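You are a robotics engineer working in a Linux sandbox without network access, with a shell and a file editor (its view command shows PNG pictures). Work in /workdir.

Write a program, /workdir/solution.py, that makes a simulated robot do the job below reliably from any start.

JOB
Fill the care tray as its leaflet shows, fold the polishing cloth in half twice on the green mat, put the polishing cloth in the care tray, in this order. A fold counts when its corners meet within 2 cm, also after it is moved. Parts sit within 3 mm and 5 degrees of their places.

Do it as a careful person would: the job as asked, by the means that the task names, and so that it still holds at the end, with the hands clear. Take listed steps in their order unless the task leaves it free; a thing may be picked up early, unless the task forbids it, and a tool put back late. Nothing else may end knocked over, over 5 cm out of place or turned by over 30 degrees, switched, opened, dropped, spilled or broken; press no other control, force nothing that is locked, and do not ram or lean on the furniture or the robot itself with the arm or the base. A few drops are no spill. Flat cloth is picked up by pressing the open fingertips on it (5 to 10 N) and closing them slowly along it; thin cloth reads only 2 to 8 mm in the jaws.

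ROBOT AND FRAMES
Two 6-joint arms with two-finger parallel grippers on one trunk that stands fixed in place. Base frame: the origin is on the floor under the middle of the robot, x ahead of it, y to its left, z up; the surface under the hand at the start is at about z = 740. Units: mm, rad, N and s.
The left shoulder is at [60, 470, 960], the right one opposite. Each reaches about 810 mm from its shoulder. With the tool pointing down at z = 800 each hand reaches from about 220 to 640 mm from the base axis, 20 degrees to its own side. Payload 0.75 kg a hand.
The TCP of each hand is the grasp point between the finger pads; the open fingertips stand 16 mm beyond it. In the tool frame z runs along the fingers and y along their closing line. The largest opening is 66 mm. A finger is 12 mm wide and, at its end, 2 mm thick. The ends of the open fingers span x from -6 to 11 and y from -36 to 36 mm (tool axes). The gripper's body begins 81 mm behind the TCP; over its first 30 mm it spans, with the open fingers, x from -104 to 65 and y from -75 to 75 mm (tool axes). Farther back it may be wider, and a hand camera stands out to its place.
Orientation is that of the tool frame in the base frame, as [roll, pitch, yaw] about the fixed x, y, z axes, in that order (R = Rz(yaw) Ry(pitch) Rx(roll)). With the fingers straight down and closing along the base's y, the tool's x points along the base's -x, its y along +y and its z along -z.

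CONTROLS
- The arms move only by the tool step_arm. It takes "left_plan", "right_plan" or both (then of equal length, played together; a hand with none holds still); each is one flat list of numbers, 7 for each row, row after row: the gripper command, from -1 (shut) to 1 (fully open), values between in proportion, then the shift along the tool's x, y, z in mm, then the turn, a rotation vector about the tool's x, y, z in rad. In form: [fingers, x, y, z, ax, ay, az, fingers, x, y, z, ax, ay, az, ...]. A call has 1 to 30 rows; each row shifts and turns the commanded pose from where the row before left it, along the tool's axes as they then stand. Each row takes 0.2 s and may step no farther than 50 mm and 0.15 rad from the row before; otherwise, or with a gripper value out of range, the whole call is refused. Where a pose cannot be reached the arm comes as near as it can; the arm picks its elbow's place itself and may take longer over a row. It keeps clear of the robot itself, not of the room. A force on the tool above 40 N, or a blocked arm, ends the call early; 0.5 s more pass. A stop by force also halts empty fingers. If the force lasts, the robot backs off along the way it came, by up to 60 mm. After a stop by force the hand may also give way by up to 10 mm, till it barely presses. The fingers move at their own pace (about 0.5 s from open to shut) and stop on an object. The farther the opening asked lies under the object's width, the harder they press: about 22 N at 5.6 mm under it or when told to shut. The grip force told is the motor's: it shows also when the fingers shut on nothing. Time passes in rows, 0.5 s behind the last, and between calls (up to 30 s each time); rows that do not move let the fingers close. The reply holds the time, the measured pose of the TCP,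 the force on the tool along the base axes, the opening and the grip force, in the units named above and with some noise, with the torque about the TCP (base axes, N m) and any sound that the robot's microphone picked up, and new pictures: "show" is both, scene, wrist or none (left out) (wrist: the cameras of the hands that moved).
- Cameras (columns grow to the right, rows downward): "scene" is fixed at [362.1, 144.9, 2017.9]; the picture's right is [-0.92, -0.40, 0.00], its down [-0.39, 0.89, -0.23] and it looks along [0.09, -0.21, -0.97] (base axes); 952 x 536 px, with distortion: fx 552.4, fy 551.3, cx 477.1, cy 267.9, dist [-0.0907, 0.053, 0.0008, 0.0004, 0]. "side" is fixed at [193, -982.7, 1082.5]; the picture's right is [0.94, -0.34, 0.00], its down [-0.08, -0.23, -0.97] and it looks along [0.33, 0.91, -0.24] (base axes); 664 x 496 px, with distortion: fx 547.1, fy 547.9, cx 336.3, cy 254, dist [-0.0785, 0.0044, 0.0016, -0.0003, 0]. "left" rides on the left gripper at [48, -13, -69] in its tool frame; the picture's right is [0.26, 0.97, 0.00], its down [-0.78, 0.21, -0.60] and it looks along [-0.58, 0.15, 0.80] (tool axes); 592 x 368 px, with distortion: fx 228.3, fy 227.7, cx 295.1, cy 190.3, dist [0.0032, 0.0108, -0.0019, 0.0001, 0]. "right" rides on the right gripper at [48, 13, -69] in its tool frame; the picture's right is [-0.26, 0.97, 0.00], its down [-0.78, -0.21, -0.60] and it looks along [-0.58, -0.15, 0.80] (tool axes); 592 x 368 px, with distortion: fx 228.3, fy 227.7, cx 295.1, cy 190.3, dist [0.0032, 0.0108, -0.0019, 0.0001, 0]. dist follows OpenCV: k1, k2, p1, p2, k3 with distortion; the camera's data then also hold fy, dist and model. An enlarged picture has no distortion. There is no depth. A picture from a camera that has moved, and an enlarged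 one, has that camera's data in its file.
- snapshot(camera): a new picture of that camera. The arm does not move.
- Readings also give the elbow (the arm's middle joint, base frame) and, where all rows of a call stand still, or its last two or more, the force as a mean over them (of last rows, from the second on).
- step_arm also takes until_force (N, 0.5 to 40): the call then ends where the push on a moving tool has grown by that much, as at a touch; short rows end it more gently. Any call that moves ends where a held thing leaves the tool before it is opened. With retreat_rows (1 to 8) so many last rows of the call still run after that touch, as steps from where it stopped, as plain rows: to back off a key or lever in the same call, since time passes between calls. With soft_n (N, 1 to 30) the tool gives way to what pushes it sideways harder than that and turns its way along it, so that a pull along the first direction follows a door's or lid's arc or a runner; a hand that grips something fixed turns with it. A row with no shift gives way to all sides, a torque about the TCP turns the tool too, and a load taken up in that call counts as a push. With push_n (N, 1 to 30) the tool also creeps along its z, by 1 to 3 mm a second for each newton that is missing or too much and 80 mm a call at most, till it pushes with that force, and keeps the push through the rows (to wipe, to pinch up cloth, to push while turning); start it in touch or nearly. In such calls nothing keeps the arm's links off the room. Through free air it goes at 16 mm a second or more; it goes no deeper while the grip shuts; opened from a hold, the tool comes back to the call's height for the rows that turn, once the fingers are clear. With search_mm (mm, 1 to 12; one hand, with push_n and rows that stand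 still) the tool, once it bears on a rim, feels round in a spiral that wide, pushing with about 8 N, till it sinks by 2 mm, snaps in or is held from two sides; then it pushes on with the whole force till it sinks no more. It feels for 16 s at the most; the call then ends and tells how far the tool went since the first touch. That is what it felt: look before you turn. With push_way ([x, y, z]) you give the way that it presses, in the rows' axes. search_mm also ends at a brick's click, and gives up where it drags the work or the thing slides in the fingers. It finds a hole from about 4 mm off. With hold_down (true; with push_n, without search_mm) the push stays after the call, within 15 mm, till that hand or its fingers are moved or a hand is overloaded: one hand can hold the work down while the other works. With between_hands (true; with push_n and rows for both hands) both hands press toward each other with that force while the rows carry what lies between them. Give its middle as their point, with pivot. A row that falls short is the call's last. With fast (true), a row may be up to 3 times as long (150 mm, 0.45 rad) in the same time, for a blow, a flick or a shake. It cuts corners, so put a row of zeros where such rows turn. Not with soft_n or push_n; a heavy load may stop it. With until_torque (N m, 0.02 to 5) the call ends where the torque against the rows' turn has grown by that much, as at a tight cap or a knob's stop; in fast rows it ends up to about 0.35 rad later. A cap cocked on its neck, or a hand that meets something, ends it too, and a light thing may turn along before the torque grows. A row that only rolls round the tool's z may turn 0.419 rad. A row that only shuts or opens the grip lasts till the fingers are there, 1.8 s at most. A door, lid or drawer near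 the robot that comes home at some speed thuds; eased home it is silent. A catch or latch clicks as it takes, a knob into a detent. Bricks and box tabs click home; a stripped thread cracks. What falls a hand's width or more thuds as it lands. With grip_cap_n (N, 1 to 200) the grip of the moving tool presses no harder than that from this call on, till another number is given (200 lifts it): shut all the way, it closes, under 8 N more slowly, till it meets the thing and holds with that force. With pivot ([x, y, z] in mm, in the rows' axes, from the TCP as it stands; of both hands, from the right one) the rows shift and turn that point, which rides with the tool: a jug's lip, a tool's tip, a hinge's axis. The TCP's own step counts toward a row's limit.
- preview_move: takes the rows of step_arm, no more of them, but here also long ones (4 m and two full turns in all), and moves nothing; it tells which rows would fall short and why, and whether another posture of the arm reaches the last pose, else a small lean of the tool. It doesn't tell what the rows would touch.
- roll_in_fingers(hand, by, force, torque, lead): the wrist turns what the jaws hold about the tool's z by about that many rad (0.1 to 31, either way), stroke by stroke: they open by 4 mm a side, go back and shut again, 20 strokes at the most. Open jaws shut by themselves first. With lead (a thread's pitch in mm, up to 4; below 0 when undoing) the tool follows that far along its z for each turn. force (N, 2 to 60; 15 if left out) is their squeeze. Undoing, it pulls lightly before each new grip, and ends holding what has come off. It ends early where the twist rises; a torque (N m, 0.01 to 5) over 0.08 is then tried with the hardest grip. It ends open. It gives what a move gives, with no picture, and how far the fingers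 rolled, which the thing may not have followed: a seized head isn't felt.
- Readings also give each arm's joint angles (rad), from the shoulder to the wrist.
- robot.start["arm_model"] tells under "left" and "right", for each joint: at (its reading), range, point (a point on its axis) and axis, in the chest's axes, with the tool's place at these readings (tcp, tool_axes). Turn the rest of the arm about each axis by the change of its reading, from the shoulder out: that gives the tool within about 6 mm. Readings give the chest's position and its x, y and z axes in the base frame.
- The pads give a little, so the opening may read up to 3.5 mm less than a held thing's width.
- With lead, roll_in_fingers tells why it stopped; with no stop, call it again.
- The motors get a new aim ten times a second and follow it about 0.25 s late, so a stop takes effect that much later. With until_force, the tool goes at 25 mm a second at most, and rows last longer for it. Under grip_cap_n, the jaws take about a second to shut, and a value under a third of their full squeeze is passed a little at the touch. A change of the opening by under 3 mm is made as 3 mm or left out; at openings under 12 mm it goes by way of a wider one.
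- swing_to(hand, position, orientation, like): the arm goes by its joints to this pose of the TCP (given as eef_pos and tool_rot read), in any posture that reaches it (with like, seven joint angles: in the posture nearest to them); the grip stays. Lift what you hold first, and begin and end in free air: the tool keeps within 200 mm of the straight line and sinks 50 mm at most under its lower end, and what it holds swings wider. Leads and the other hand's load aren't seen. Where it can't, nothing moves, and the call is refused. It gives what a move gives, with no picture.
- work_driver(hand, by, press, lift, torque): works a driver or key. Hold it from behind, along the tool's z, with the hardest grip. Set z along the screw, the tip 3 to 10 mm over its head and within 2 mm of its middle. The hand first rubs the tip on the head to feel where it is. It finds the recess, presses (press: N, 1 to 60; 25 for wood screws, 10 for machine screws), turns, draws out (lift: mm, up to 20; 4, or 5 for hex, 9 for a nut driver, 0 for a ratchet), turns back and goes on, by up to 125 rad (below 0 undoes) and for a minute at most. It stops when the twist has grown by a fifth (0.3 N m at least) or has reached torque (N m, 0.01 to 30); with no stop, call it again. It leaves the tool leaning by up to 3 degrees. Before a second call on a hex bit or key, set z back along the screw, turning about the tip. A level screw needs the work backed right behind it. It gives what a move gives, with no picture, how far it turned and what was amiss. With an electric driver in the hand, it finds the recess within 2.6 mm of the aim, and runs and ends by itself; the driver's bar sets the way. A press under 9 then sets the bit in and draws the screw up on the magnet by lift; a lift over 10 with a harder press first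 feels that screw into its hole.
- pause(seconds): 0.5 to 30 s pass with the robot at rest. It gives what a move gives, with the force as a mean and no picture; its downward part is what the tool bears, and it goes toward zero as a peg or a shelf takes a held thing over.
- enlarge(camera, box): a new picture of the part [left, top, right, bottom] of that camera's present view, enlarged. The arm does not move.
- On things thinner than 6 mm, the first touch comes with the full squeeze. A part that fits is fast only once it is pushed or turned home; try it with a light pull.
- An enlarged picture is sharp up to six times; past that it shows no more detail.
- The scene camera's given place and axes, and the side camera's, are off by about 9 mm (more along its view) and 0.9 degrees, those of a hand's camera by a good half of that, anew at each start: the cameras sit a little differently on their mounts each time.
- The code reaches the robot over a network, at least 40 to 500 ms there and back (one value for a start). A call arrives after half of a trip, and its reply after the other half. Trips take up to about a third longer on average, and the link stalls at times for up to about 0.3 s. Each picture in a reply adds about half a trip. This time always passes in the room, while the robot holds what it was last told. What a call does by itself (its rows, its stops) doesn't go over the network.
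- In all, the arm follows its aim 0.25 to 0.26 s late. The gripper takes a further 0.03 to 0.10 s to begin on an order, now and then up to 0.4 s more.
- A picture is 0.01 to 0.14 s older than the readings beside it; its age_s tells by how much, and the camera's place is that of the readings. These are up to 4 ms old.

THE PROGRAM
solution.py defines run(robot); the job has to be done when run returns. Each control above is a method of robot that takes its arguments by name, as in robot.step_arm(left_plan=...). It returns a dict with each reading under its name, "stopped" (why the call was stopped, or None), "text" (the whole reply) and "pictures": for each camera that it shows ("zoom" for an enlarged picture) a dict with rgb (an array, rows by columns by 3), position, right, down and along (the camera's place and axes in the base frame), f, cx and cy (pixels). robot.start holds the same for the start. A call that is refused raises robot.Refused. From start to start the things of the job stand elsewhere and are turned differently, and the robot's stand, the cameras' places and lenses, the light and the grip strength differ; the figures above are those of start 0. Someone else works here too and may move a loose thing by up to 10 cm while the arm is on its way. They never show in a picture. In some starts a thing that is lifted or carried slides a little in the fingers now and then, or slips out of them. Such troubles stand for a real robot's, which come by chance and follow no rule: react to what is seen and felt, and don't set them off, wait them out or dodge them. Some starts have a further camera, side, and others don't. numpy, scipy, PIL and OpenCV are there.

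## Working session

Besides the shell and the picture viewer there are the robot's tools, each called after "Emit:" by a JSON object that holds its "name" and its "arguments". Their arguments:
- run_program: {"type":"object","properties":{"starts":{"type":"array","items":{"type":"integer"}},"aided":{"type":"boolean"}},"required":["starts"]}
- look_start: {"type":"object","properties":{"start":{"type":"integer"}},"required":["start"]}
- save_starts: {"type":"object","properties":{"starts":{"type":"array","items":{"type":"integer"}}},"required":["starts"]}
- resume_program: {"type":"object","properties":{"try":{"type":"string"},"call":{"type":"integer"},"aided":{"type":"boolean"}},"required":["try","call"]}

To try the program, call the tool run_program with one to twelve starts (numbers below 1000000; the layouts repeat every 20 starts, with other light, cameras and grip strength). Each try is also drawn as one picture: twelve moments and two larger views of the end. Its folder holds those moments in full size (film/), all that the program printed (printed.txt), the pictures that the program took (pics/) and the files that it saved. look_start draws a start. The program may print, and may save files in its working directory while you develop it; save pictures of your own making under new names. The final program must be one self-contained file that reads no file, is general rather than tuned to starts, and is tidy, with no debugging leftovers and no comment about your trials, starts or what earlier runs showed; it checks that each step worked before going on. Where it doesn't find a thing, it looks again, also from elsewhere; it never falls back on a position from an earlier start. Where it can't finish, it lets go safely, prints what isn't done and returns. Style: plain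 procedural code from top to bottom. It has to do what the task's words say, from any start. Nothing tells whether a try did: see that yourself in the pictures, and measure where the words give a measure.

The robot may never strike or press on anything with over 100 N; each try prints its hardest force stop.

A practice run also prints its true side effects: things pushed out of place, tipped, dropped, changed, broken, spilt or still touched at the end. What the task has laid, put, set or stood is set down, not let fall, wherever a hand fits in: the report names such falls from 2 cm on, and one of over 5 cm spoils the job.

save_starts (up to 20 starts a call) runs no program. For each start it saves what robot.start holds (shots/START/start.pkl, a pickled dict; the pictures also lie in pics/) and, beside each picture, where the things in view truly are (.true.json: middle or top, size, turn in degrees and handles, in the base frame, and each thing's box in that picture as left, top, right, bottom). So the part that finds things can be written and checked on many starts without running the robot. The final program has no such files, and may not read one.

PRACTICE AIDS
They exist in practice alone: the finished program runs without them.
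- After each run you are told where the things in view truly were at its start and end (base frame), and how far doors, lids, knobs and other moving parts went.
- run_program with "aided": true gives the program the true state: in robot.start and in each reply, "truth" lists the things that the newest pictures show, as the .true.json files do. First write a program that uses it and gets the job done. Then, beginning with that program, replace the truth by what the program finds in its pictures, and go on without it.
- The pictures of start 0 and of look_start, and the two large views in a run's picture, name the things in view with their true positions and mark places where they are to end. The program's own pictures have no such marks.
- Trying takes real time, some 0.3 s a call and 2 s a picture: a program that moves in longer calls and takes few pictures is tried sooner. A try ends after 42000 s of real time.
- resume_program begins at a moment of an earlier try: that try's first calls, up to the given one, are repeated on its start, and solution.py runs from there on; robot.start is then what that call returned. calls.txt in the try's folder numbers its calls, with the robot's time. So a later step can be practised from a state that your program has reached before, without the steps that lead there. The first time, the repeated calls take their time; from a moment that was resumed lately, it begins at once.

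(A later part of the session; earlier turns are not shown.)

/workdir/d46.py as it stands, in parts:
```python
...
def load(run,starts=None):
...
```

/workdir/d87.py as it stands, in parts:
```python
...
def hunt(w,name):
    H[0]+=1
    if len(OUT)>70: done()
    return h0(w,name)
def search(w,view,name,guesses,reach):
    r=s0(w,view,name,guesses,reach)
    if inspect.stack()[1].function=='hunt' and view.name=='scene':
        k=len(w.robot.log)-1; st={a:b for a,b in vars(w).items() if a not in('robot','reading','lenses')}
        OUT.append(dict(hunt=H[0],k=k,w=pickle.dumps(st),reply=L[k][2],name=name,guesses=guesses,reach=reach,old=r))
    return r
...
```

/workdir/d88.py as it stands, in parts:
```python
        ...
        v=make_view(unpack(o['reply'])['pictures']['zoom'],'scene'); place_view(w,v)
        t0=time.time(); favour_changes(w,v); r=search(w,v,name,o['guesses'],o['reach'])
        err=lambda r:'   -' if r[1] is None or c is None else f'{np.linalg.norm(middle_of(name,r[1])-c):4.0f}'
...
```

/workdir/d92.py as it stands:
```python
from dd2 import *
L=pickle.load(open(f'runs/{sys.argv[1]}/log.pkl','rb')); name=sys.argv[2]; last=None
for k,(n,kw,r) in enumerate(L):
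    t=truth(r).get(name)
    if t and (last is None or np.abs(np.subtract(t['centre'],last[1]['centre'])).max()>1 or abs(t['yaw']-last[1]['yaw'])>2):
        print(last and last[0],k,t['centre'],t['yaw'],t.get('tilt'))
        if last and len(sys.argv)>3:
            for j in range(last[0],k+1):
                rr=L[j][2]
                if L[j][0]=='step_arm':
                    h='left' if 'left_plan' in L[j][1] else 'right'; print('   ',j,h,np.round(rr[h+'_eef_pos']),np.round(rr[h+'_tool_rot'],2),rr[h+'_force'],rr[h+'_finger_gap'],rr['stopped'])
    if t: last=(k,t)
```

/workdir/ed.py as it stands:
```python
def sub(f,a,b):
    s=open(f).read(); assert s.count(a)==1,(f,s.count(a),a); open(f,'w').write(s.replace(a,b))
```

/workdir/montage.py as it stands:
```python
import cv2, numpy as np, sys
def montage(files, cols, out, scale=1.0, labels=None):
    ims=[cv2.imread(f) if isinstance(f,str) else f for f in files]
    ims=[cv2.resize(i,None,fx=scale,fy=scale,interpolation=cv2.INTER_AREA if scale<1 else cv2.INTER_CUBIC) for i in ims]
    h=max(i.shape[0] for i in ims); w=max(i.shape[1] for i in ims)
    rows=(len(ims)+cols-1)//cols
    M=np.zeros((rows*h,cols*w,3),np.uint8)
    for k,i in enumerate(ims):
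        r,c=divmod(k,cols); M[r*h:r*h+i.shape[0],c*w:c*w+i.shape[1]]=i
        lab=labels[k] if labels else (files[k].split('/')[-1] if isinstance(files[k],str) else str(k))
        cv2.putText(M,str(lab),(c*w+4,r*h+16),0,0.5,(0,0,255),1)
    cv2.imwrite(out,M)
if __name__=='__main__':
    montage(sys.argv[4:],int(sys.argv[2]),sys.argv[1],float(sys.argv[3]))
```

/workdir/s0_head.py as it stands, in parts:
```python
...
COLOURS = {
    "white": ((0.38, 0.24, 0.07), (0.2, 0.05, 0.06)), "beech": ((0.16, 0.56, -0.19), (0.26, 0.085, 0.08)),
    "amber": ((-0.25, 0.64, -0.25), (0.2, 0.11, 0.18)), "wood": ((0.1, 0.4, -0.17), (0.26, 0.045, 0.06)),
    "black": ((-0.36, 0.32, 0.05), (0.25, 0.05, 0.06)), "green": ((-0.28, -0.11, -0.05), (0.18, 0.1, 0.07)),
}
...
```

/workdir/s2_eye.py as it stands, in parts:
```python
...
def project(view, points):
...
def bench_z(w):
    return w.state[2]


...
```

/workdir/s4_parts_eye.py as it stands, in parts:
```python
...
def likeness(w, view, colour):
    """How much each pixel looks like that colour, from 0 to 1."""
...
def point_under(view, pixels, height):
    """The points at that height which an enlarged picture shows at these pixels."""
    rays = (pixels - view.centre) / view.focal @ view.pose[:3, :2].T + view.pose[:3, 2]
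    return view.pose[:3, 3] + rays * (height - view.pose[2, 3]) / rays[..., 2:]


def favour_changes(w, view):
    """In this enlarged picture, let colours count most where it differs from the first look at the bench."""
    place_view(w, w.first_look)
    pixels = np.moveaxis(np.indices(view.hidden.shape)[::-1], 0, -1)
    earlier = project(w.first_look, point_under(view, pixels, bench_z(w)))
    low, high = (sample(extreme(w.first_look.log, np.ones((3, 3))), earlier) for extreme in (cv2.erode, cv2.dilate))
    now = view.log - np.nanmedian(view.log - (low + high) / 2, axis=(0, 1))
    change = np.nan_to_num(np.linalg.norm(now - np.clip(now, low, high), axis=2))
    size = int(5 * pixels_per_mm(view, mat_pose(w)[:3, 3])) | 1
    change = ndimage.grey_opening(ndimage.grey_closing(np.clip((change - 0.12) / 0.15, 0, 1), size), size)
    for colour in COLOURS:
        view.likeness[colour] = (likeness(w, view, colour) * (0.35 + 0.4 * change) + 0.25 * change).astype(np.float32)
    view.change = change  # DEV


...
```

Emit:
{"name": "run_program", "arguments": {"starts": [460,483,487,493], "aided": true}}

```text
start 460: the program ran to its end; ended at 1001 s after 386 calls; force stops 0; side effects: ck pen white on the floor; picture: runs/106_start460/film.png
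truly, at the start (base frame, mm): polish tin middle [408.0, 77.0, 759.0], turned 51.0 degrees; oil bottle middle [417.0, 250.0, 784.0], turned 156.0 degrees; wax brush middle [477.0, 109.0, 781.0], turned 90.0 degrees; beech touch up pen middle [550.0, 120.0, 792.0], turned -90.0 degrees; white touch up pen middle [550.0, 200.0, 792.0], turned -90.0 degrees; beech filler stick middle [453.0, 163.0, 770.0], turned -42.0 degrees; white filler stick middle [630.0, 123.0, 770.0], turned 21.0 degrees; polishing cloth middle [532.0, -113.0, 744.0], its own corners [[380.0, 14.0, 743.0], [397.0, -263.0, 743.0], [683.0, -231.0, 743.0], [668.0, 24.0, 743.0]], 94% lying open; green mat top [520.0, -115.0, 742.0], turned -90.0 degrees; care tray top [576.0, -420.0, 744.0], turned -90.0 degrees; care tray middle [520.0, -420.0, 755.0], turned -90.0 degrees
truly, at the end (base frame, mm): polish tin middle [397.0, -354.0, 764.0], turned 29.0 degrees; oil bottle middle [445.0, -401.0, 790.0], turned 101.0 degrees; wax brush middle [382.0, -417.0, 787.0], turned 44.0 degrees; beech touch up pen middle [449.0, -455.0, 794.0], turned -113.0 degrees; white touch up pen middle [344.0, 39.0, 9.0], turned -116.0 degrees; beech filler stick middle [489.0, 138.0, 752.0], turned 41.0 degrees; white filler stick middle [630.0, 123.0, 770.0], turned 21.0 degrees; polishing cloth middle [532.0, -113.0, 744.0], its own corners [[382.0, 22.0, 743.0], [397.0, -263.0, 743.0], [683.0, -231.0, 743.0], [668.0, 24.0, 743.0]], 94% lying open; green mat top [520.0, -115.0, 742.0], turned -90.0 degrees; care tray top [576.0, -420.0, 744.0], turned -90.0 degrees; riser side middle [415.0, -730.0, 780.0], turned 90.0 degrees; riser divider middle [485.0, -730.0, 780.0], turned 90.0 degrees; care tray middle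 [520.0, -420.0, 755.0], turned -90.0 degrees; riser side middle [555.0, -730.0, 780.0], turned 90.0 degrees
Trying again: the oil bottle slipped out of the left hand.
Trying again: the white pen slipped out of the left hand.
Trying again: the white pen is not where it was.
Trying again: the white pen is not where it was.
Trying again: the white pen is not where it was.
Trying again: the white pen seems to be out of reach.
Trying again: the white pen is not where it was.
Trying again: the white pen seems to be out of reach.
Trying again: the white pen is not where it was.
Stopped: a step failed 8 times. Not done: putting the white pen in the tray, putting the beech stick in the tray, putting the white stick in the tray, checking the filled tray, folding the cloth once, folding it a second time, squaring its corners, putting it in the tray.
cpu 324.2

start 483: the program ran to its end; ended at 865 s after 378 calls; force stops 0; side effects: none; picture: runs/106_start483/film.png
truly, at the start (base frame, mm): polish tin middle [368.0, 330.0, 758.0], turned -145.0 degrees; oil bottle middle [591.0, 291.0, 784.0], turned 178.0 degrees; wax brush middle [396.0, 414.0, 781.0], turned 82.0 degrees; beech touch up pen middle [500.0, 270.0, 792.0], turned -90.0 degrees; white touch up pen middle [500.0, 350.0, 792.0], turned -90.0 degrees; beech filler stick middle [426.0, 256.0, 770.0], turned -60.0 degrees; white filler stick middle [314.0, 255.0, 770.0], turned 44.0 degrees; polishing cloth middle [479.0, 44.0, 744.0], its own corners [[339.0, 185.0, 743.0], [331.0, -93.0, 743.0], [618.0, -88.0, 743.0], [627.0, 168.0, 743.0]], 94% lying open; green mat top [470.0, 35.0, 742.0], turned -90.0 degrees; care tray top [526.0, -270.0, 744.0], turned -90.0 degrees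; care tray middle [470.0, -270.0, 755.0], turned -90.0 degrees
truly, at the end (base frame, mm): polish tin middle [348.0, -204.0, 764.0], turned 156.0 degrees; oil bottle middle [395.0, -250.0, 790.0], turned 116.0 degrees; wax brush middle [332.0, -265.0, 787.0], turned -6.0 degrees; beech touch up pen middle [400.0, -304.0, 794.0], turned -76.0 degrees; white touch up pen middle [400.0, -350.0, 794.0], turned 95.0 degrees; beech filler stick middle [344.0, -307.0, 776.0], turned -90.0 degrees; white filler stick middle [345.0, -350.0, 776.0], turned 90.0 degrees; polishing cloth middle [478.0, 44.0, 744.0], its own corners [[340.0, 187.0, 743.0], [333.0, -94.0, 743.0], [618.0, -88.0, 743.0], [624.0, 172.0, 743.0]], 94% lying open; green mat top [470.0, 35.0, 742.0], turned -90.0 degrees; care tray top [526.0, -270.0, 744.0], turned -90.0 degrees; care tray middle [470.0, -270.0, 755.0], turned -90.0 degrees; riser side middle [365.0, -580.0, 780.0], turned 90.0 degrees; riser divider middle [435.0, -580.0, 780.0], turned 90.0 degrees; riser side middle [505.0, -580.0, 780.0], turned 90.0 degrees; small drawer box middle [570.0, 630.0, 762.0], turned -90.0 degrees
Trying again: the polish tin slipped out of the right hand.
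Trying again: the beech pen slipped out of the left hand.
Trying again: the beech pen slipped out of the right hand.
Trying again: the white pen slipped out of the right hand.
Trying again: the white pen slipped out of the right hand.
Trying again: a pose was out of the right hand's reach.
Trying again: the white pen did not go into its hole.
Trying again: the beech stick slipped out of the left hand.
The parts and the folded cloth are in the tray.
cpu 73.1

start 487: the program ran to its end; ended at 489 s after 152 calls; force stops 0; side effects: none; picture: runs/106_start487/film.png
truly, at the start (base frame, mm): polish tin middle [297.0, 352.0, 758.0], turned -122.0 degrees; oil bottle middle [494.0, 353.0, 784.0], turned -66.0 degrees; wax brush middle [674.0, 273.0, 781.0], turned -173.0 degrees; beech touch up pen middle [450.0, 270.0, 792.0], turned -90.0 degrees; white touch up pen middle [450.0, 350.0, 792.0], turned -90.0 degrees; beech filler stick middle [375.0, 408.0, 770.0], turned 78.0 degrees; white filler stick middle [296.0, 229.0, 770.0], turned 102.0 degrees; polishing cloth middle [425.0, 51.0, 744.0], its own corners [[266.0, 169.0, 743.0], [299.0, -107.0, 743.0], [582.0, -59.0, 743.0], [553.0, 196.0, 743.0]], 94% lying open; green mat top [420.0, 35.0, 742.0], turned -90.0 degrees; care tray top [476.0, -270.0, 744.0], turned -90.0 degrees; care tray middle [420.0, -270.0, 755.0], turned -90.0 degrees; small drawer box middle [520.0, 630.0, 762.0], turned -90.0 degrees
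truly, at the end (base frame, mm): polish tin middle [311.0, 191.0, 767.0], turned -140.0 degrees; oil bottle middle [494.0, 353.0, 784.0], turned -66.0 degrees; wax brush middle [674.0, 273.0, 781.0], turned -173.0 degrees; beech touch up pen middle [450.0, 270.0, 792.0], turned -90.0 degrees; white touch up pen middle [450.0, 350.0, 792.0], turned -90.0 degrees; beech filler stick middle [375.0, 408.0, 770.0], turned 78.0 degrees; white filler stick middle [292.0, 229.0, 770.0], turned 111.0 degrees; polishing cloth middle [425.0, 51.0, 744.0], its own corners [[266.0, 169.0, 743.0], [299.0, -107.0, 743.0], [582.0, -59.0, 743.0], [553.0, 196.0, 743.0]], 94% lying open; green mat top [420.0, 35.0, 742.0], turned -90.0 degrees; care tray top [476.0, -270.0, 744.0], turned -90.0 degrees; riser side middle [315.0, -580.0, 780.0], turned 90.0 degrees; riser divider middle [385.0, -580.0, 780.0], turned 90.0 degrees; riser side middle [455.0, -580.0, 780.0], turned 90.0 degrees; small drawer box middle [520.0, 630.0, 762.0], turned -90.0 degrees; care tray middle [420.0, -270.0, 755.0], turned -90.0 degrees; riser back middle [615.0, -660.0, 780.0], turned -90.0 degrees
Trying again: the polish tin slipped out of the left hand.
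Trying again: the polish tin is not where it was.
Trying again: the polish tin is not where it was.
Stopped: the polish tin was not found. Not done: putting the polish tin in the tray, putting the wax brush in the tray, putting the oil bottle in the tray, putting the beech pen in the tray, putting the white pen in the tray, putting the beech stick in the tray, putting the white stick in the tray, checking the filled tray, folding the cloth once, folding it a second time, squaring its corners, putting it in the tray.
cpu 188.3

start 493: the program ran to its end; ended at 1125 s after 459 calls; force stops 0; side effects: none; picture: runs/106_start493/film.png
truly, at the start (base frame, mm): polish tin middle [644.0, 268.0, 758.0], turned -165.0 degrees; oil bottle middle [691.0, 182.0, 784.0], turned -3.0 degrees; wax brush middle [467.0, 283.0, 781.0], turned -112.0 degrees; beech touch up pen middle [550.0, 220.0, 792.0], turned -90.0 degrees; white touch up pen middle [550.0, 300.0, 792.0], turned -90.0 degrees; beech filler stick middle [400.0, 352.0, 770.0], turned -49.0 degrees; white filler stick middle [613.0, 350.0, 770.0], turned -53.0 degrees; polishing cloth middle [528.0, -30.0, 744.0], its own corners [[375.0, 96.0, 743.0], [394.0, -181.0, 743.0], [679.0, -148.0, 743.0], [664.0, 108.0, 743.0]], 94% lying open; green mat top [520.0, -15.0, 742.0], turned -90.0 degrees; care tray top [576.0, -320.0, 744.0], turned -90.0 degrees; care tray middle [520.0, -320.0, 755.0], turned -90.0 degrees
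truly, at the end (base frame, mm): polish tin middle [397.0, -255.0, 764.0], turned -142.0 degrees; oil bottle middle [447.0, -299.0, 790.0], turned -78.0 degrees; wax brush middle [383.0, -317.0, 787.0], turned 47.0 degrees; beech touch up pen middle [449.0, -356.0, 794.0], turned -137.0 degrees; white touch up pen middle [449.0, -400.0, 794.0], turned -123.0 degrees; beech filler stick middle [395.0, -356.0, 776.0], turned 90.0 degrees; white filler stick middle [449.0, -187.0, 751.0], turned -112.0 degrees; polishing cloth middle [528.0, -30.0, 744.0], its own corners [[376.0, 102.0, 743.0], [396.0, -181.0, 743.0], [679.0, -148.0, 743.0], [663.0, 108.0, 743.0]], 94% lying open; green mat top [520.0, -15.0, 742.0], turned -90.0 degrees; care tray top [576.0, -320.0, 744.0], turned -90.0 degrees; riser side middle [415.0, -630.0, 780.0], turned 90.0 degrees; riser divider middle [485.0, -630.0, 780.0], turned 90.0 degrees; riser side middle [555.0, -630.0, 780.0], turned 90.0 degrees; care tray middle [520.0, -320.0, 755.0], turned -90.0 degrees; small drawer box middle [620.0, 580.0, 762.0], turned -90.0 degrees
Trying again: the wax brush slipped out of the left hand.
Trying again: the wax brush is not where it was.
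Trying again: the white pen slipped out of the right hand.
Trying again: the beech stick slipped out of the left hand.
Trying again: the white stick slipped out of the right hand.
Trying again: the white stick seems to be out of reach.
Trying again: the white stick seems to be out of reach.
Trying again: the white stick is not where it was.
Trying again: the white stick slipped out of the right hand.
Trying again: the white stick is not where it was.
Trying again: the white stick seems to be out of reach.
Trying again: the white stick is not where it was.
Stopped: a step failed 8 times. Not done: putting the white stick in the tray, checking the filled tray, folding the cloth once, folding it a second time, squaring its corners, putting it in the tray.
cpu 306.5
```

```bash
cd /workdir; grep -E "DROP|SETBACK|hunt|moved" runs/106_start487/notes.txt | head -32 | cut -c1-130; echo; grep -E "DROP|SETBACK|hunt|moved|seen white stick|shut" runs/106_start493/notes.txt | grep -A200 "DROP white stick" | grep -vE "hunt.* 0\.[0-3][0-9]* \[" | cut -c1-130 | head -50; python3 d92.py 106_start460 'beech stick' v | cut -c1-150;  python3 d92.py 106_start460 'white pen';  python3 d92.py 106_start493 'white stick'; grep -E "DROP" runs/106_start460/notes.txt
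```

```text
polish tin left moved [ 1.8  -0.78 -0.26] 0.7 lean 12.0 yaw 8.0 spare 368 room 48.6
DROP polish tin left row 10 [326. 118. 821.] 60
SETBACK the polish tin slipped out of the left hand 61
   hunt polish tin [330.26  88.88 739.28] 0.41 [  1.    -0.01  -0.   251.96 180.93 768.38]
   hunt polish tin [337.27 174.16 739.28] 0.43 [  1.    -0.     0.   251.82 180.88 768.38]
   hunt polish tin [ 335.49 -105.83  739.28] 0.26 [  0.99   0.12  -0.   253.58 -18.88 768.38]
   hunt polish tin [617.27 172.38 739.28] 0.22 [ -0.96  -0.29  -0.   686.52  86.77 764.77]
   hunt polish tin [ 615.49 -107.62  739.28] 0.24 [  -0.02    1.     -0.    562.65 -144.83  768.39]
   hunt polish tin [339.06 454.16 739.28] 0.18 [ -0.    -1.     0.   426.36 530.77 764.79]
   hunt polish tin [619.05 452.37 739.28] 0.19 [ -1.     0.02  -0.   501.91 353.8  764.77]
   hunt polish tin [ 333.71 -385.83  739.28] 0.2 [  -1.      0.03   -0.    414.04 -339.02  768.78]
   hunt polish tin [ 613.7  -387.61  739.28] 0.15 [  -1.      0.01    0.    581.46 -346.58  768.79]
   hunt left polish tin [251.82 180.88 768.38] 0.32 [  0.01  -1.     0.   271.18 237.17 764.78]
   hunt left polish tin [330.26  88.88 739.28] 0.47 [  0.02   1.     0.   277.49 175.57 768.42]
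   hunt left polish tin [337.27 174.16 739.28] 0.56 [  1.    -0.01   0.   251.38  90.52 768.36]
   hunt right polish tin [ 335.49 -105.83  739.28] 0.43 [   1.     -0.01    0.    250.34 -125.74  768.38]
   hunt left polish tin [617.27 172.38 739.28] 0.38 [  0.01  -1.     0.   564.34 212.89 768.38]
polish tin left moved [8.85 2.56 0.67] 0.16 lean 0.0 yaw -180.0 spare 247 room 4.2
SETBACK the polish tin is not where it was 93
   hunt polish tin [251.82 180.88 768.38] 0.3 [ -0.     1.     0.   343.53 174.39 768.38]
   hunt polish tin [337.23 174.16 739.28] 0.34 [ -0.76  -0.65   0.   325.28 209.29 768.39]
   hunt polish tin [339.01 454.16 739.28] 0.19 [ -0.93   0.36   0.   497.01 350.94 764.77]
   hunt polish tin [ 335.45 -105.83  739.28] 0.26 [  0.99   0.12   0.   253.63 -18.27 768.39]
   hunt polish tin [617.22 172.38 739.28] 0.21 [ -0.96  -0.3   -0.   686.37  86.71 764.78]
   hunt polish tin [619.   452.38 739.28] 0.17 [ -0.94   0.35  -0.   497.65 351.92 764.78]
   hunt polish tin [ 615.44 -107.61  739.28] 0.24 [  -0.02    1.     -0.    562.61 -144.71  768.38]
   hunt polish tin [ 333.67 -385.83  739.28] 0.19 [  -1.      0.03   -0.    414.02 -339.2   768.77]
   hunt polish tin [ 613.66 -387.61  739.28] 0.16 [  -0.53    0.85    0.    564.21 -380.24  768.79]
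   hunt left polish tin [325.28 209.29 768.39] 0.43 [  1.    -0.02   0.   251.35 197.58 768.39]
   hunt left polish tin [251.82 180.88 768.38] 0.44 [  0.01  -1.     0.   270.32 216.41 768.39]
   hunt left polish tin [337.23 174.16 739.28] 0.44 [  0.01  -1.    -0.   276.01 215.45 768.42]
   hunt left polish tin [339.01 454.16 739.28] 0.21 [  0.88   0.47   0.   343.89 519.93 764.8 ]

DROP white stick right row 12 [ 413. -265.  852.] 295
SETBACK the white stick slipped out of the right hand 296
   seen white stick 0.0 
   hunt white stick [ 415.79 -292.6   739.69] 0.71 [   0.97   -0.26   -0.    432.41 -182.02  751.29]
SETBACK the white stick seems to be out of reach 301
   seen white stick 0.46 [-0.32 -0.84 -0.01]
SETBACK the white stick seems to be out of reach 304
   seen white stick 0.28 [ 0.01  0.1  -0.01]
   hunt white stick [ 432.09 -182.85  751.29] 0.46 [   0.      0.      1.    474.03 -190.48  743.32]
   hunt white stick [ 433.44 -155.96  739.73] 0.45 [   0.      0.      1.    474.03 -190.52  743.32]
white stick right moved [-8.65 -0.69 -0.33] 0.14 lean 12.0 yaw 76.0 spare 137 room 14.3
SETBACK the white stick is not where it was 333
   seen white stick 0.25 [-0.52 -0.66  0.  ]
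   hunt right white stick [ 474.24 -192.66  751.35] 0.4 [   1.     -0.02   -0.    565.19 -230.61  755.72]
   hunt right white stick [ 474.03 -190.48  743.32] 0.44 [  -1.      0.01   -0.    597.29 -232.11  755.72]
   hunt right white stick [ 434.32 -435.98  739.74] 0.51 [   0.     -0.      1.    496.55 -415.95  743.74]
white stick right moved [ 6.92 -2.92  0.68] 0.55 lean 26.0 yaw -193.0 spare 193 room 2.6
   shut r: p[ 431.5 -185.2  749.4] F[-2.  -2.1  1.5] gap 22.9 32.7
SETBACK the white stick slipped out of the right hand 369
   seen white stick 0.33 [-11.29  -8.16  -0.  ]
   hunt white stick [ 475.38 -183.74  739.74] 0.58 [   0.      0.      1.    431.64 -178.34  743.34]
white stick right moved [-0.01 -0.77 -0.45] 0.39 lean 12.0 yaw 68.0 spare 169 room 20.9
SETBACK the white stick is not where it was 401
   seen white stick 0.28 [ 0.2   0.01 -0.01]
   hunt right white stick [ 434.3  -436.01  739.76] 0.51 [   1.     -0.     -0.    489.11 -415.71  751.74]
SETBACK the white stick seems to be out of reach 430
   seen white stick 0.24 [ 1.79  0.27 -0.  ]
   hunt right white stick [ 463.71 -191.21  743.37] 0.41 [   1.     -0.01   -0.    486.13 -234.32  751.76]
white stick right moved [-9.08  2.53 -0.23] 0.2 lean 12.0 yaw 67.0 spare 150 room 11.7
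SETBACK the white stick is not where it was 459
None 0 [453.0, 163.0, 770.0] -42.0 0
115 116 [489.0, 138.0, 752.0] 41.0 90
    115 left [417. 250. 788.] [3.14 0.2  2.68] [-1.8, 0.7, 0.8] 30.0 None
    116 left [416.  99. 872.] [3.13 0.2  2.35] [-2.5, 3.2, -1.0] 0.0 None
None 0 [550.0, 200.0, 792.0] -90.0 0
187 188 [508.0, 199.0, 763.0] -88.0 109
198 199 [506.0, 202.0, 762.0] -87.0 108
199 200 [372.0, 10.0, 809.0] -24.0 19
201 202 [373.0, 9.0, 802.0] -24.0 19
202 203 [369.0, 8.0, 790.0] -24.0 19
204 205 [308.0, 4.0, 746.0] -39.0 99
205 206 [344.0, 39.0, 9.0] -116.0 89
None 0 [613.0, 350.0, 770.0] -53.0 0
282 283 [410.0, 3.0, 789.0] -45.0 1
284 285 [412.0, 0.0, 784.0] -46.0 1
285 286 [412.0, 2.0, 773.0] -45.0 1
286 287 [416.0, -2.0, 773.0] -45.0 1
293 294 [415.0, -2.0, 773.0] -50.0 1
294 295 [458.0, -189.0, 751.0] -103.0 91
367 368 [449.0, -187.0, 751.0] -112.0 92
DROP oil bottle left row 6 [415. 129. 822.] 116
DROP white pen left row 4 [479. 123. 782.] 188
```

```bash
cd /workdir; grep -A14 "DROP white pen" runs/106_start460/notes.txt | cut -c1-150; grep -A28 "DROP white pen" runs/106_start460/notes.txt | grep -E "hold|down|moved" | cut -c1-170; python3 - <<'E'
import pickle,cv2,numpy as np
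from montage import montage
ims=[]
for d,ks in (('106_start460',range(193,202)),('106_start487',range(65,66))):
    L=pickle.load(open(f'runs/{d}/log.pkl','rb'))
    for k in ks:
        for c,p in L[k][2]['pictures'].items():
            im=cv2.resize(cv2.imdecode(p['png'],1),(640,380)); cv2.putText(im,f"{d} call {k} {L[k][1].get('camera')}",(30,14),0,.5,(0,0,255),1); ims.append(im)
montage(ims,3,'v/a.png')
E
```

```text
DROP white pen left row 4 [479. 123. 782.] 188
SETBACK the white pen slipped out of the left hand 189
   tray [-0.02 -0.02  0.03]
   seen white stick 0.83 [ 0.03  0.04 -0.02]
   seen beech stick 0.9 [ 0.04  0.03 -0.  ]
   seen white pen 0.16 [89.51 89.7   3.72]
   hunt white pen [460.28 106.43 739.72] 0.81 [ -0.97  -0.26  -0.   556.1  216.66 748.24]
white pen left moved [ 0.16 -3.75  4.74] 0.53 lean 34.0 yaw 15.0 spare 157 room 9.7
   miss [-1.42  0.77  1.13]
   shut l: p[513.4 201.4 751.6] F[-3.1  2.3  1.9] gap 13.6 20.5
   hold [ 2.06 -0.6  -0.98] tilt [0.49 0.28 0.72] 0.22
   down [-0.88 -0.26 -2.89] [-0.11 -0.04  0.  ] l: p[358.6  -2.5 783.2] F[-3.2  3.2  1.7] gap 13.6 21.0
   down [-0.91 -0.24 -2.88] [ 0.    0.09 -0.  ] l: p[358.7  -2.6 783.2] F[-4.5  3.2  2.6] gap 13.6 21.2
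white pen right moved [ 5.24 -6.9  -0.25] 0.08 lean 12.0 yaw 60.0 spare 92 room 122.2
SETBACK the white pen is not where it was 210
white pen left moved [ 0.16 -3.75  4.74] 0.53 lean 34.0 yaw 15.0 spare 157 room 9.7
   hold [ 2.06 -0.6  -0.98] tilt [0.49 0.28 0.72] 0.22
   down [-0.88 -0.26 -2.89] [-0.11 -0.04  0.  ] l: p[358.6  -2.5 783.2] F[-3.2  3.2  1.7] gap 13.6 21.0
   down [-0.91 -0.24 -2.88] [ 0.    0.09 -0.  ] l: p[358.7  -2.6 783.2] F[-4.5  3.2  2.6] gap 13.6 21.2
white pen right moved [ 5.24 -6.9  -0.25] 0.08 lean 12.0 yaw 60.0 spare 92 room 122.2
```

View /workdir/v/a.png

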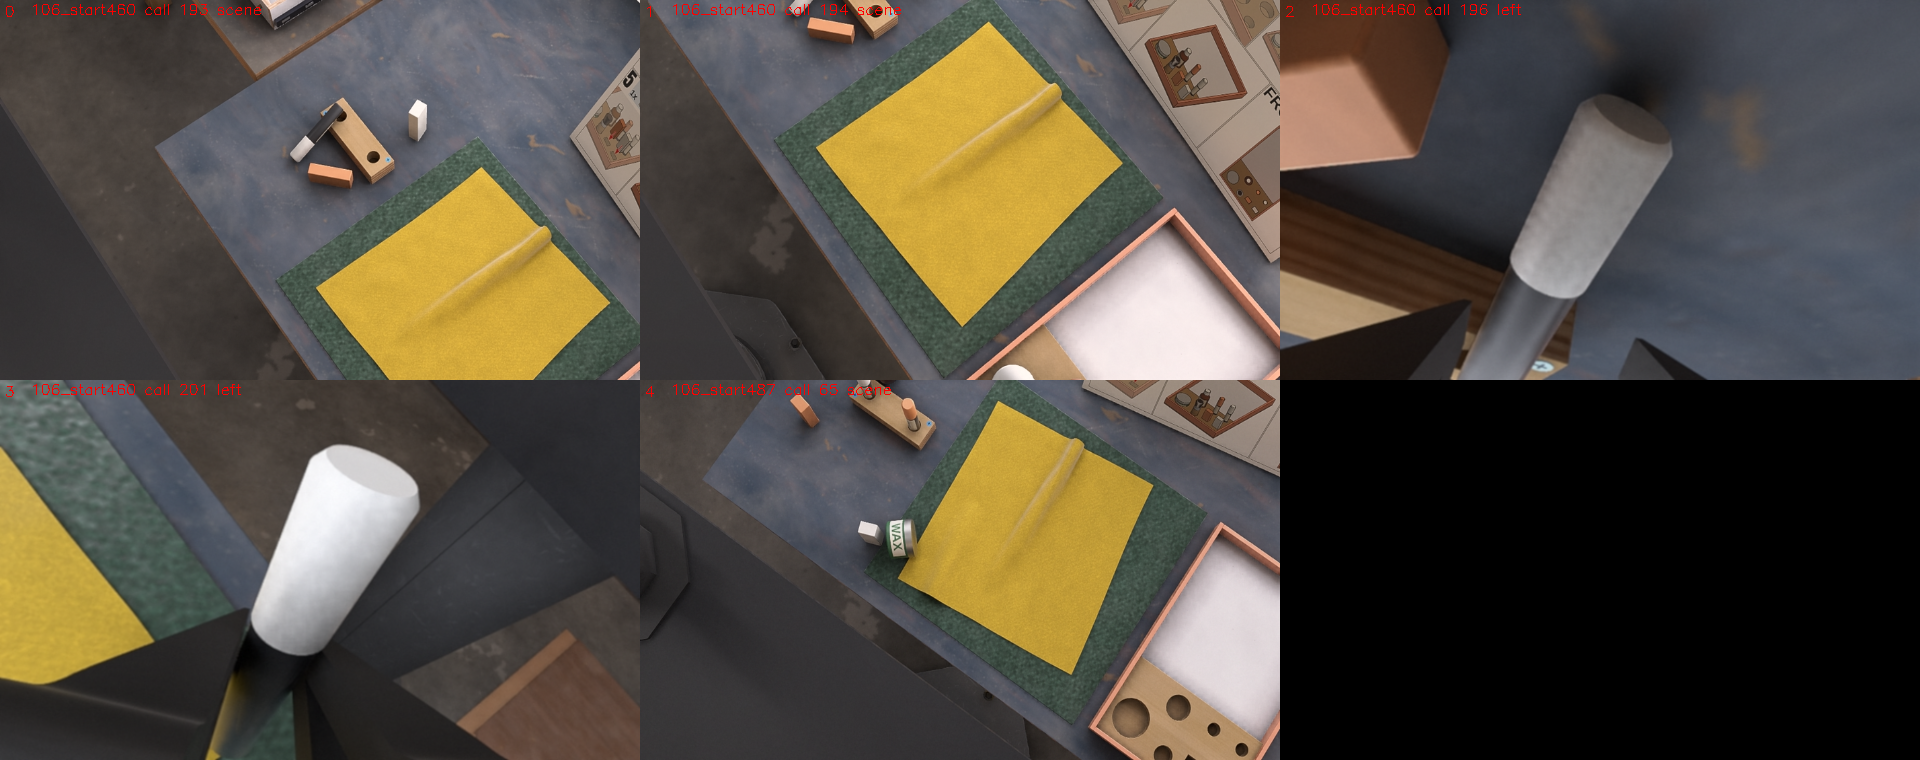

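```bash
cd /workdir; sed -i "s/if a not in('robot','reading','lenses')/if a not in('robot','reading','lenses','first_look')/; s/len(OUT)>70/len(OUT)>19/" d87.py; python3 d87.py 106_start487 & python3 d87.py 106_start493; wait; mv v/hs_106_start487.pkl v/hs_105_start1487.pkl; mv v/hs_106_start493.pkl v/hs_105_start1493.pkl
python3 - <<'E'
from ed import sub
f='s4_parts_eye.py'
sub(f,'''    """In this enlarged picture, let colours count most where it differs from the first look at the bench."""''',
'''    """Let colours count most where this enlarged picture differs from the first look, and at the spot `last`."""''')
sub(f,'def favour_changes(w, view):','def favour_changes(w, view, last):')
sub(f,'''    earlier = project(w.first_look, point_under(view, pixels, bench_z(w)))
''','''    points = point_under(view, pixels, bench_z(w))
    earlier = project(w.first_look, points)
''')
sub(f,'''    for colour in COLOURS:
        view.likeness[colour] = (likeness(w, view, colour) * (0.35 + 0.4 * change) + 0.25 * change).astype(np.float32)
''','''    weight = np.maximum(0.1 + 0.6 * change, 0.4 * (np.linalg.norm(points - last, axis=2) < 45))
    for colour in COLOURS:
        view.likeness[colour] = (likeness(w, view, colour) * weight + 0.3 * change).astype(np.float32)
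''')
sub('s5_parts.py','favour_changes(w, view)','favour_changes(w, view, last)')
sub('d88.py','favour_changes(w,v)','favour_changes(w,v,w.parts[name][:3,3]); w.misses=[]')
E
cat > t88.sh <<'E'
python3 d88.py 460 465 481 482 488 1487 > v/o1.txt 2>&1 & python3 d88.py 483 487 493 1493 > v/o2.txt 2>&1; wait
cat v/o1.txt v/o2.txt | awk '{ if($11!="-" && $11<6) t=t" "$10; else if($10>0.36) print }END{print "true:",t}' | cut -c1-300
E
sh t88.sh; grep -E "^(1487|487|483 3)" v/o1.txt v/o2.txt | cut -d: -f2 | awk '$10>0.25' | cut -c1-80
```

```text
106_start493 22
106_start487 27
460 4 254 white pen   old 0.48  512 new 0.38  507 S 3.2s
460 6 308 white pen   old 0.47  612 new 0.38  507 S 3.0s
1487 1 65 polish tin  old 0.41   49 new 0.40   49 L 4.5s
1487 1 66 polish tin  old 0.43   50 new 0.42   50 L 4.5s
483 3 188 beech pen   old 0.42   62 new 0.58   56 L 3.1s
483 3 189 beech pen   old 0.54   46 new 0.46   24 L 3.0s
483 3 190 beech pen   old 0.48   46 new 0.57   56 L 3.1s
483 3 191 beech pen   old 0.32  448 new 0.45   58 S 2.8s
483 3 192 beech pen   old 0.24  407 new 0.44   54 S 2.9s
483 3 193 beech pen   old 0.35  456 new 0.37  492 S 3.1s
483 3 194 beech pen   old 0.43  452 new 0.38  493 S 3.0s
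483 4 218 beech pen   old 0.43   61 new 0.60   56 L 2.9s
483 7 303 beech pen   old 0.37   52 new 0.54   46 L 3.0s
1493 5 308 white stick old 0.30  397 new 0.46  209 L 4.2s
1493 5 312 white stick old 0.37  516 new 0.38  483 L 4.3s
true:  0.79 0.62 0.59 0.59 0.56 0.78 0.52 0.66 0.63 0.65 0.70 0.60 0.73 0.83 0.80 0.66 0.63 0.72 0.67 0.73 0.75 0.82 0.90 0.78 0.79 0.50 0.46 0.46 0.83 0.77 0.76 0.72 0.83 0.82 0.82 0.77 0.70 0.70 0.72
1487 1 65 polish tin  old 0.41   49 new 0.40   49 L 4.5s
1487 1 66 polish tin  old 0.43   50 new 0.42   50 L 4.5s
483 3 188 beech pen   old 0.42   62 new 0.58   56 L 3.1s
483 3 189 beech pen   old 0.54   46 new 0.46   24 L 3.0s
483 3 190 beech pen   old 0.48   46 new 0.57   56 L 3.1s
483 3 191 beech pen   old 0.32  448 new 0.45   58 S 2.8s
483 3 192 beech pen   old 0.24  407 new 0.44   54 S 2.9s
483 3 193 beech pen   old 0.35  456 new 0.37  492 S 3.1s
483 3 194 beech pen   old 0.43  452 new 0.38  493 S 3.0s
483 3 195 beech pen   old 0.48  561 new 0.29  500 S 3.1s
483 3 196 beech pen   old 0.31  716 new 0.28  507 S 3.0s
487 1 65 polish tin  old 0.43  209 new 0.50    1 L 3.6s
487 1 68 polish tin  old 0.35   10 new 0.46    1 L 4.0s
487 3 128 polish tin  old 0.32  453 new 0.26  474 L 3.7s
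487 4 159 polish tin  old 0.27  181 new 0.46    1 L 3.8s
487 7 252 polish tin  old 0.33  453 new 0.30  374 L 3.7s
```

```bash
cd /workdir && ls && wc -l s?_*.py && grep -n "favour_changes" -n s*.py d88.py && diff <(grep -n "" runs/106_start460/solution.py | sed 's/^[0-9]*://') <(cat solution.py) | head -50
```

```text
__pycache__
a1.py
a2.py
a3.py
a4.py
a5.py
a6.py
a7.py
bak
bak104
bak105
bak106
build.sh
c1.py
c10.py
c11.py
c2.py
c3.py
c4.py
c5.py
c6.py
c7.py
c8.py
c9.py
cx.py
d1.py
d10.py
d11.py
d12.py
d13.py
d14.py
d15.py
d16.py
d17.py
d18.py
d19.py
d2.py
d20.py
d21.py
d22.py
d23.py
d24.py
d25.py
d26.py
d27.py
d28.py
d29.py
d3.py
d30.py
d31.py
d32.py
d33.py
d34.py
d35.py
d36.py
d37.py
d38.py
d39.py
d4.py
d40.py
d41.py
d42.py
d43.py
d44.py
d45.py
d46.py
d47.py
d48.py
d49.py
d5.py
d50.py
d51.py
d52.py
d53.py
d54.py
d55.py
d56.py
d57.py
d58.py
d59.py
d6.py
d60.py
d61.py
d62.py
d63.py
d64.py
d65.py
d66.py
d67.py
d68.py
d7.py
d70.py
d71.py
d72.py
d73.py
d74.py
d75.py
d76.py
d77.py
d78.py
d79.py
d8.py
d80.py
d81.py
d82.py
d83.py
d84.py
d85.py
d86.py
d87.py
d88.py
d89.py
d9.py
d90.py
d91.py
d92.py
dbf.py
dd.py
dd2.py
devhook.py
dh.py
dv.py
e1.py
e2.py
e3.py
ed.py
eq.py
eq2.py
eqc.py
exp_common.py
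ff.py
final.py
good_103.py
last.sh
mkck.py
montage.py
nn.sh
old_drag.txt
old_s4_096.txt
old_s5_078.txt
old_s5_096.txt
old_s6_055.txt
old_s6_058.txt
old_s6_062.txt
old_s6_068.txt
old_s6_069_drape.txt
old_s6_073.txt
old_s6_078.txt
old_s6_084.txt
old_s6_085.txt
old_s6_096.txt
p1.py
p2.py
p3.py
pics
q1.py
q10.py
q11.py
q12.py
q13.py
q14.py
q15.py
q16.py
q17.py
q18.py
q18full.py
q19.py
q19full.py
q2.py
q20.py
q20full.py
q21.py
q21full.py
q22.py
q23.py
q24.py
q3.py
q4.py
q5.py
q6.py
q7.py
q8.py
q9.py
r1.py
r2.py
replay.py
rr.sh
runs
s0_head.py
s1_arm.py
s2_eye.py
s3_survey.py
s4_parts_eye.py
s5_parts.py
s6_cloth.py
s7_run.py
shots
side.sh
solution.py
ss.sh
start0
sv.sh
t1.py
t2.py
t3.py
t4.py
t88.sh
tt.sh
v
variant.txt
zz.sh
   156 s0_head.py
   221 s1_arm.py
   293 s2_eye.py
   163 s3_survey.py
   274 s4_parts_eye.py
   513 s5_parts.py
   480 s6_cloth.py
    44 s7_run.py
  2144 total
s4_parts_eye.py:134:def favour_changes(w, view, last):
s5_parts.py:177:            favour_changes(w, view, last)
solution.py:967:def favour_changes(w, view):
solution.py:1282:            favour_changes(w, view)
d88.py:15:        t0=time.time(); favour_changes(w,v,w.parts[name][:3,3]); w.misses=[]; r=search(w,v,name,o['guesses'],o['reach'])
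```

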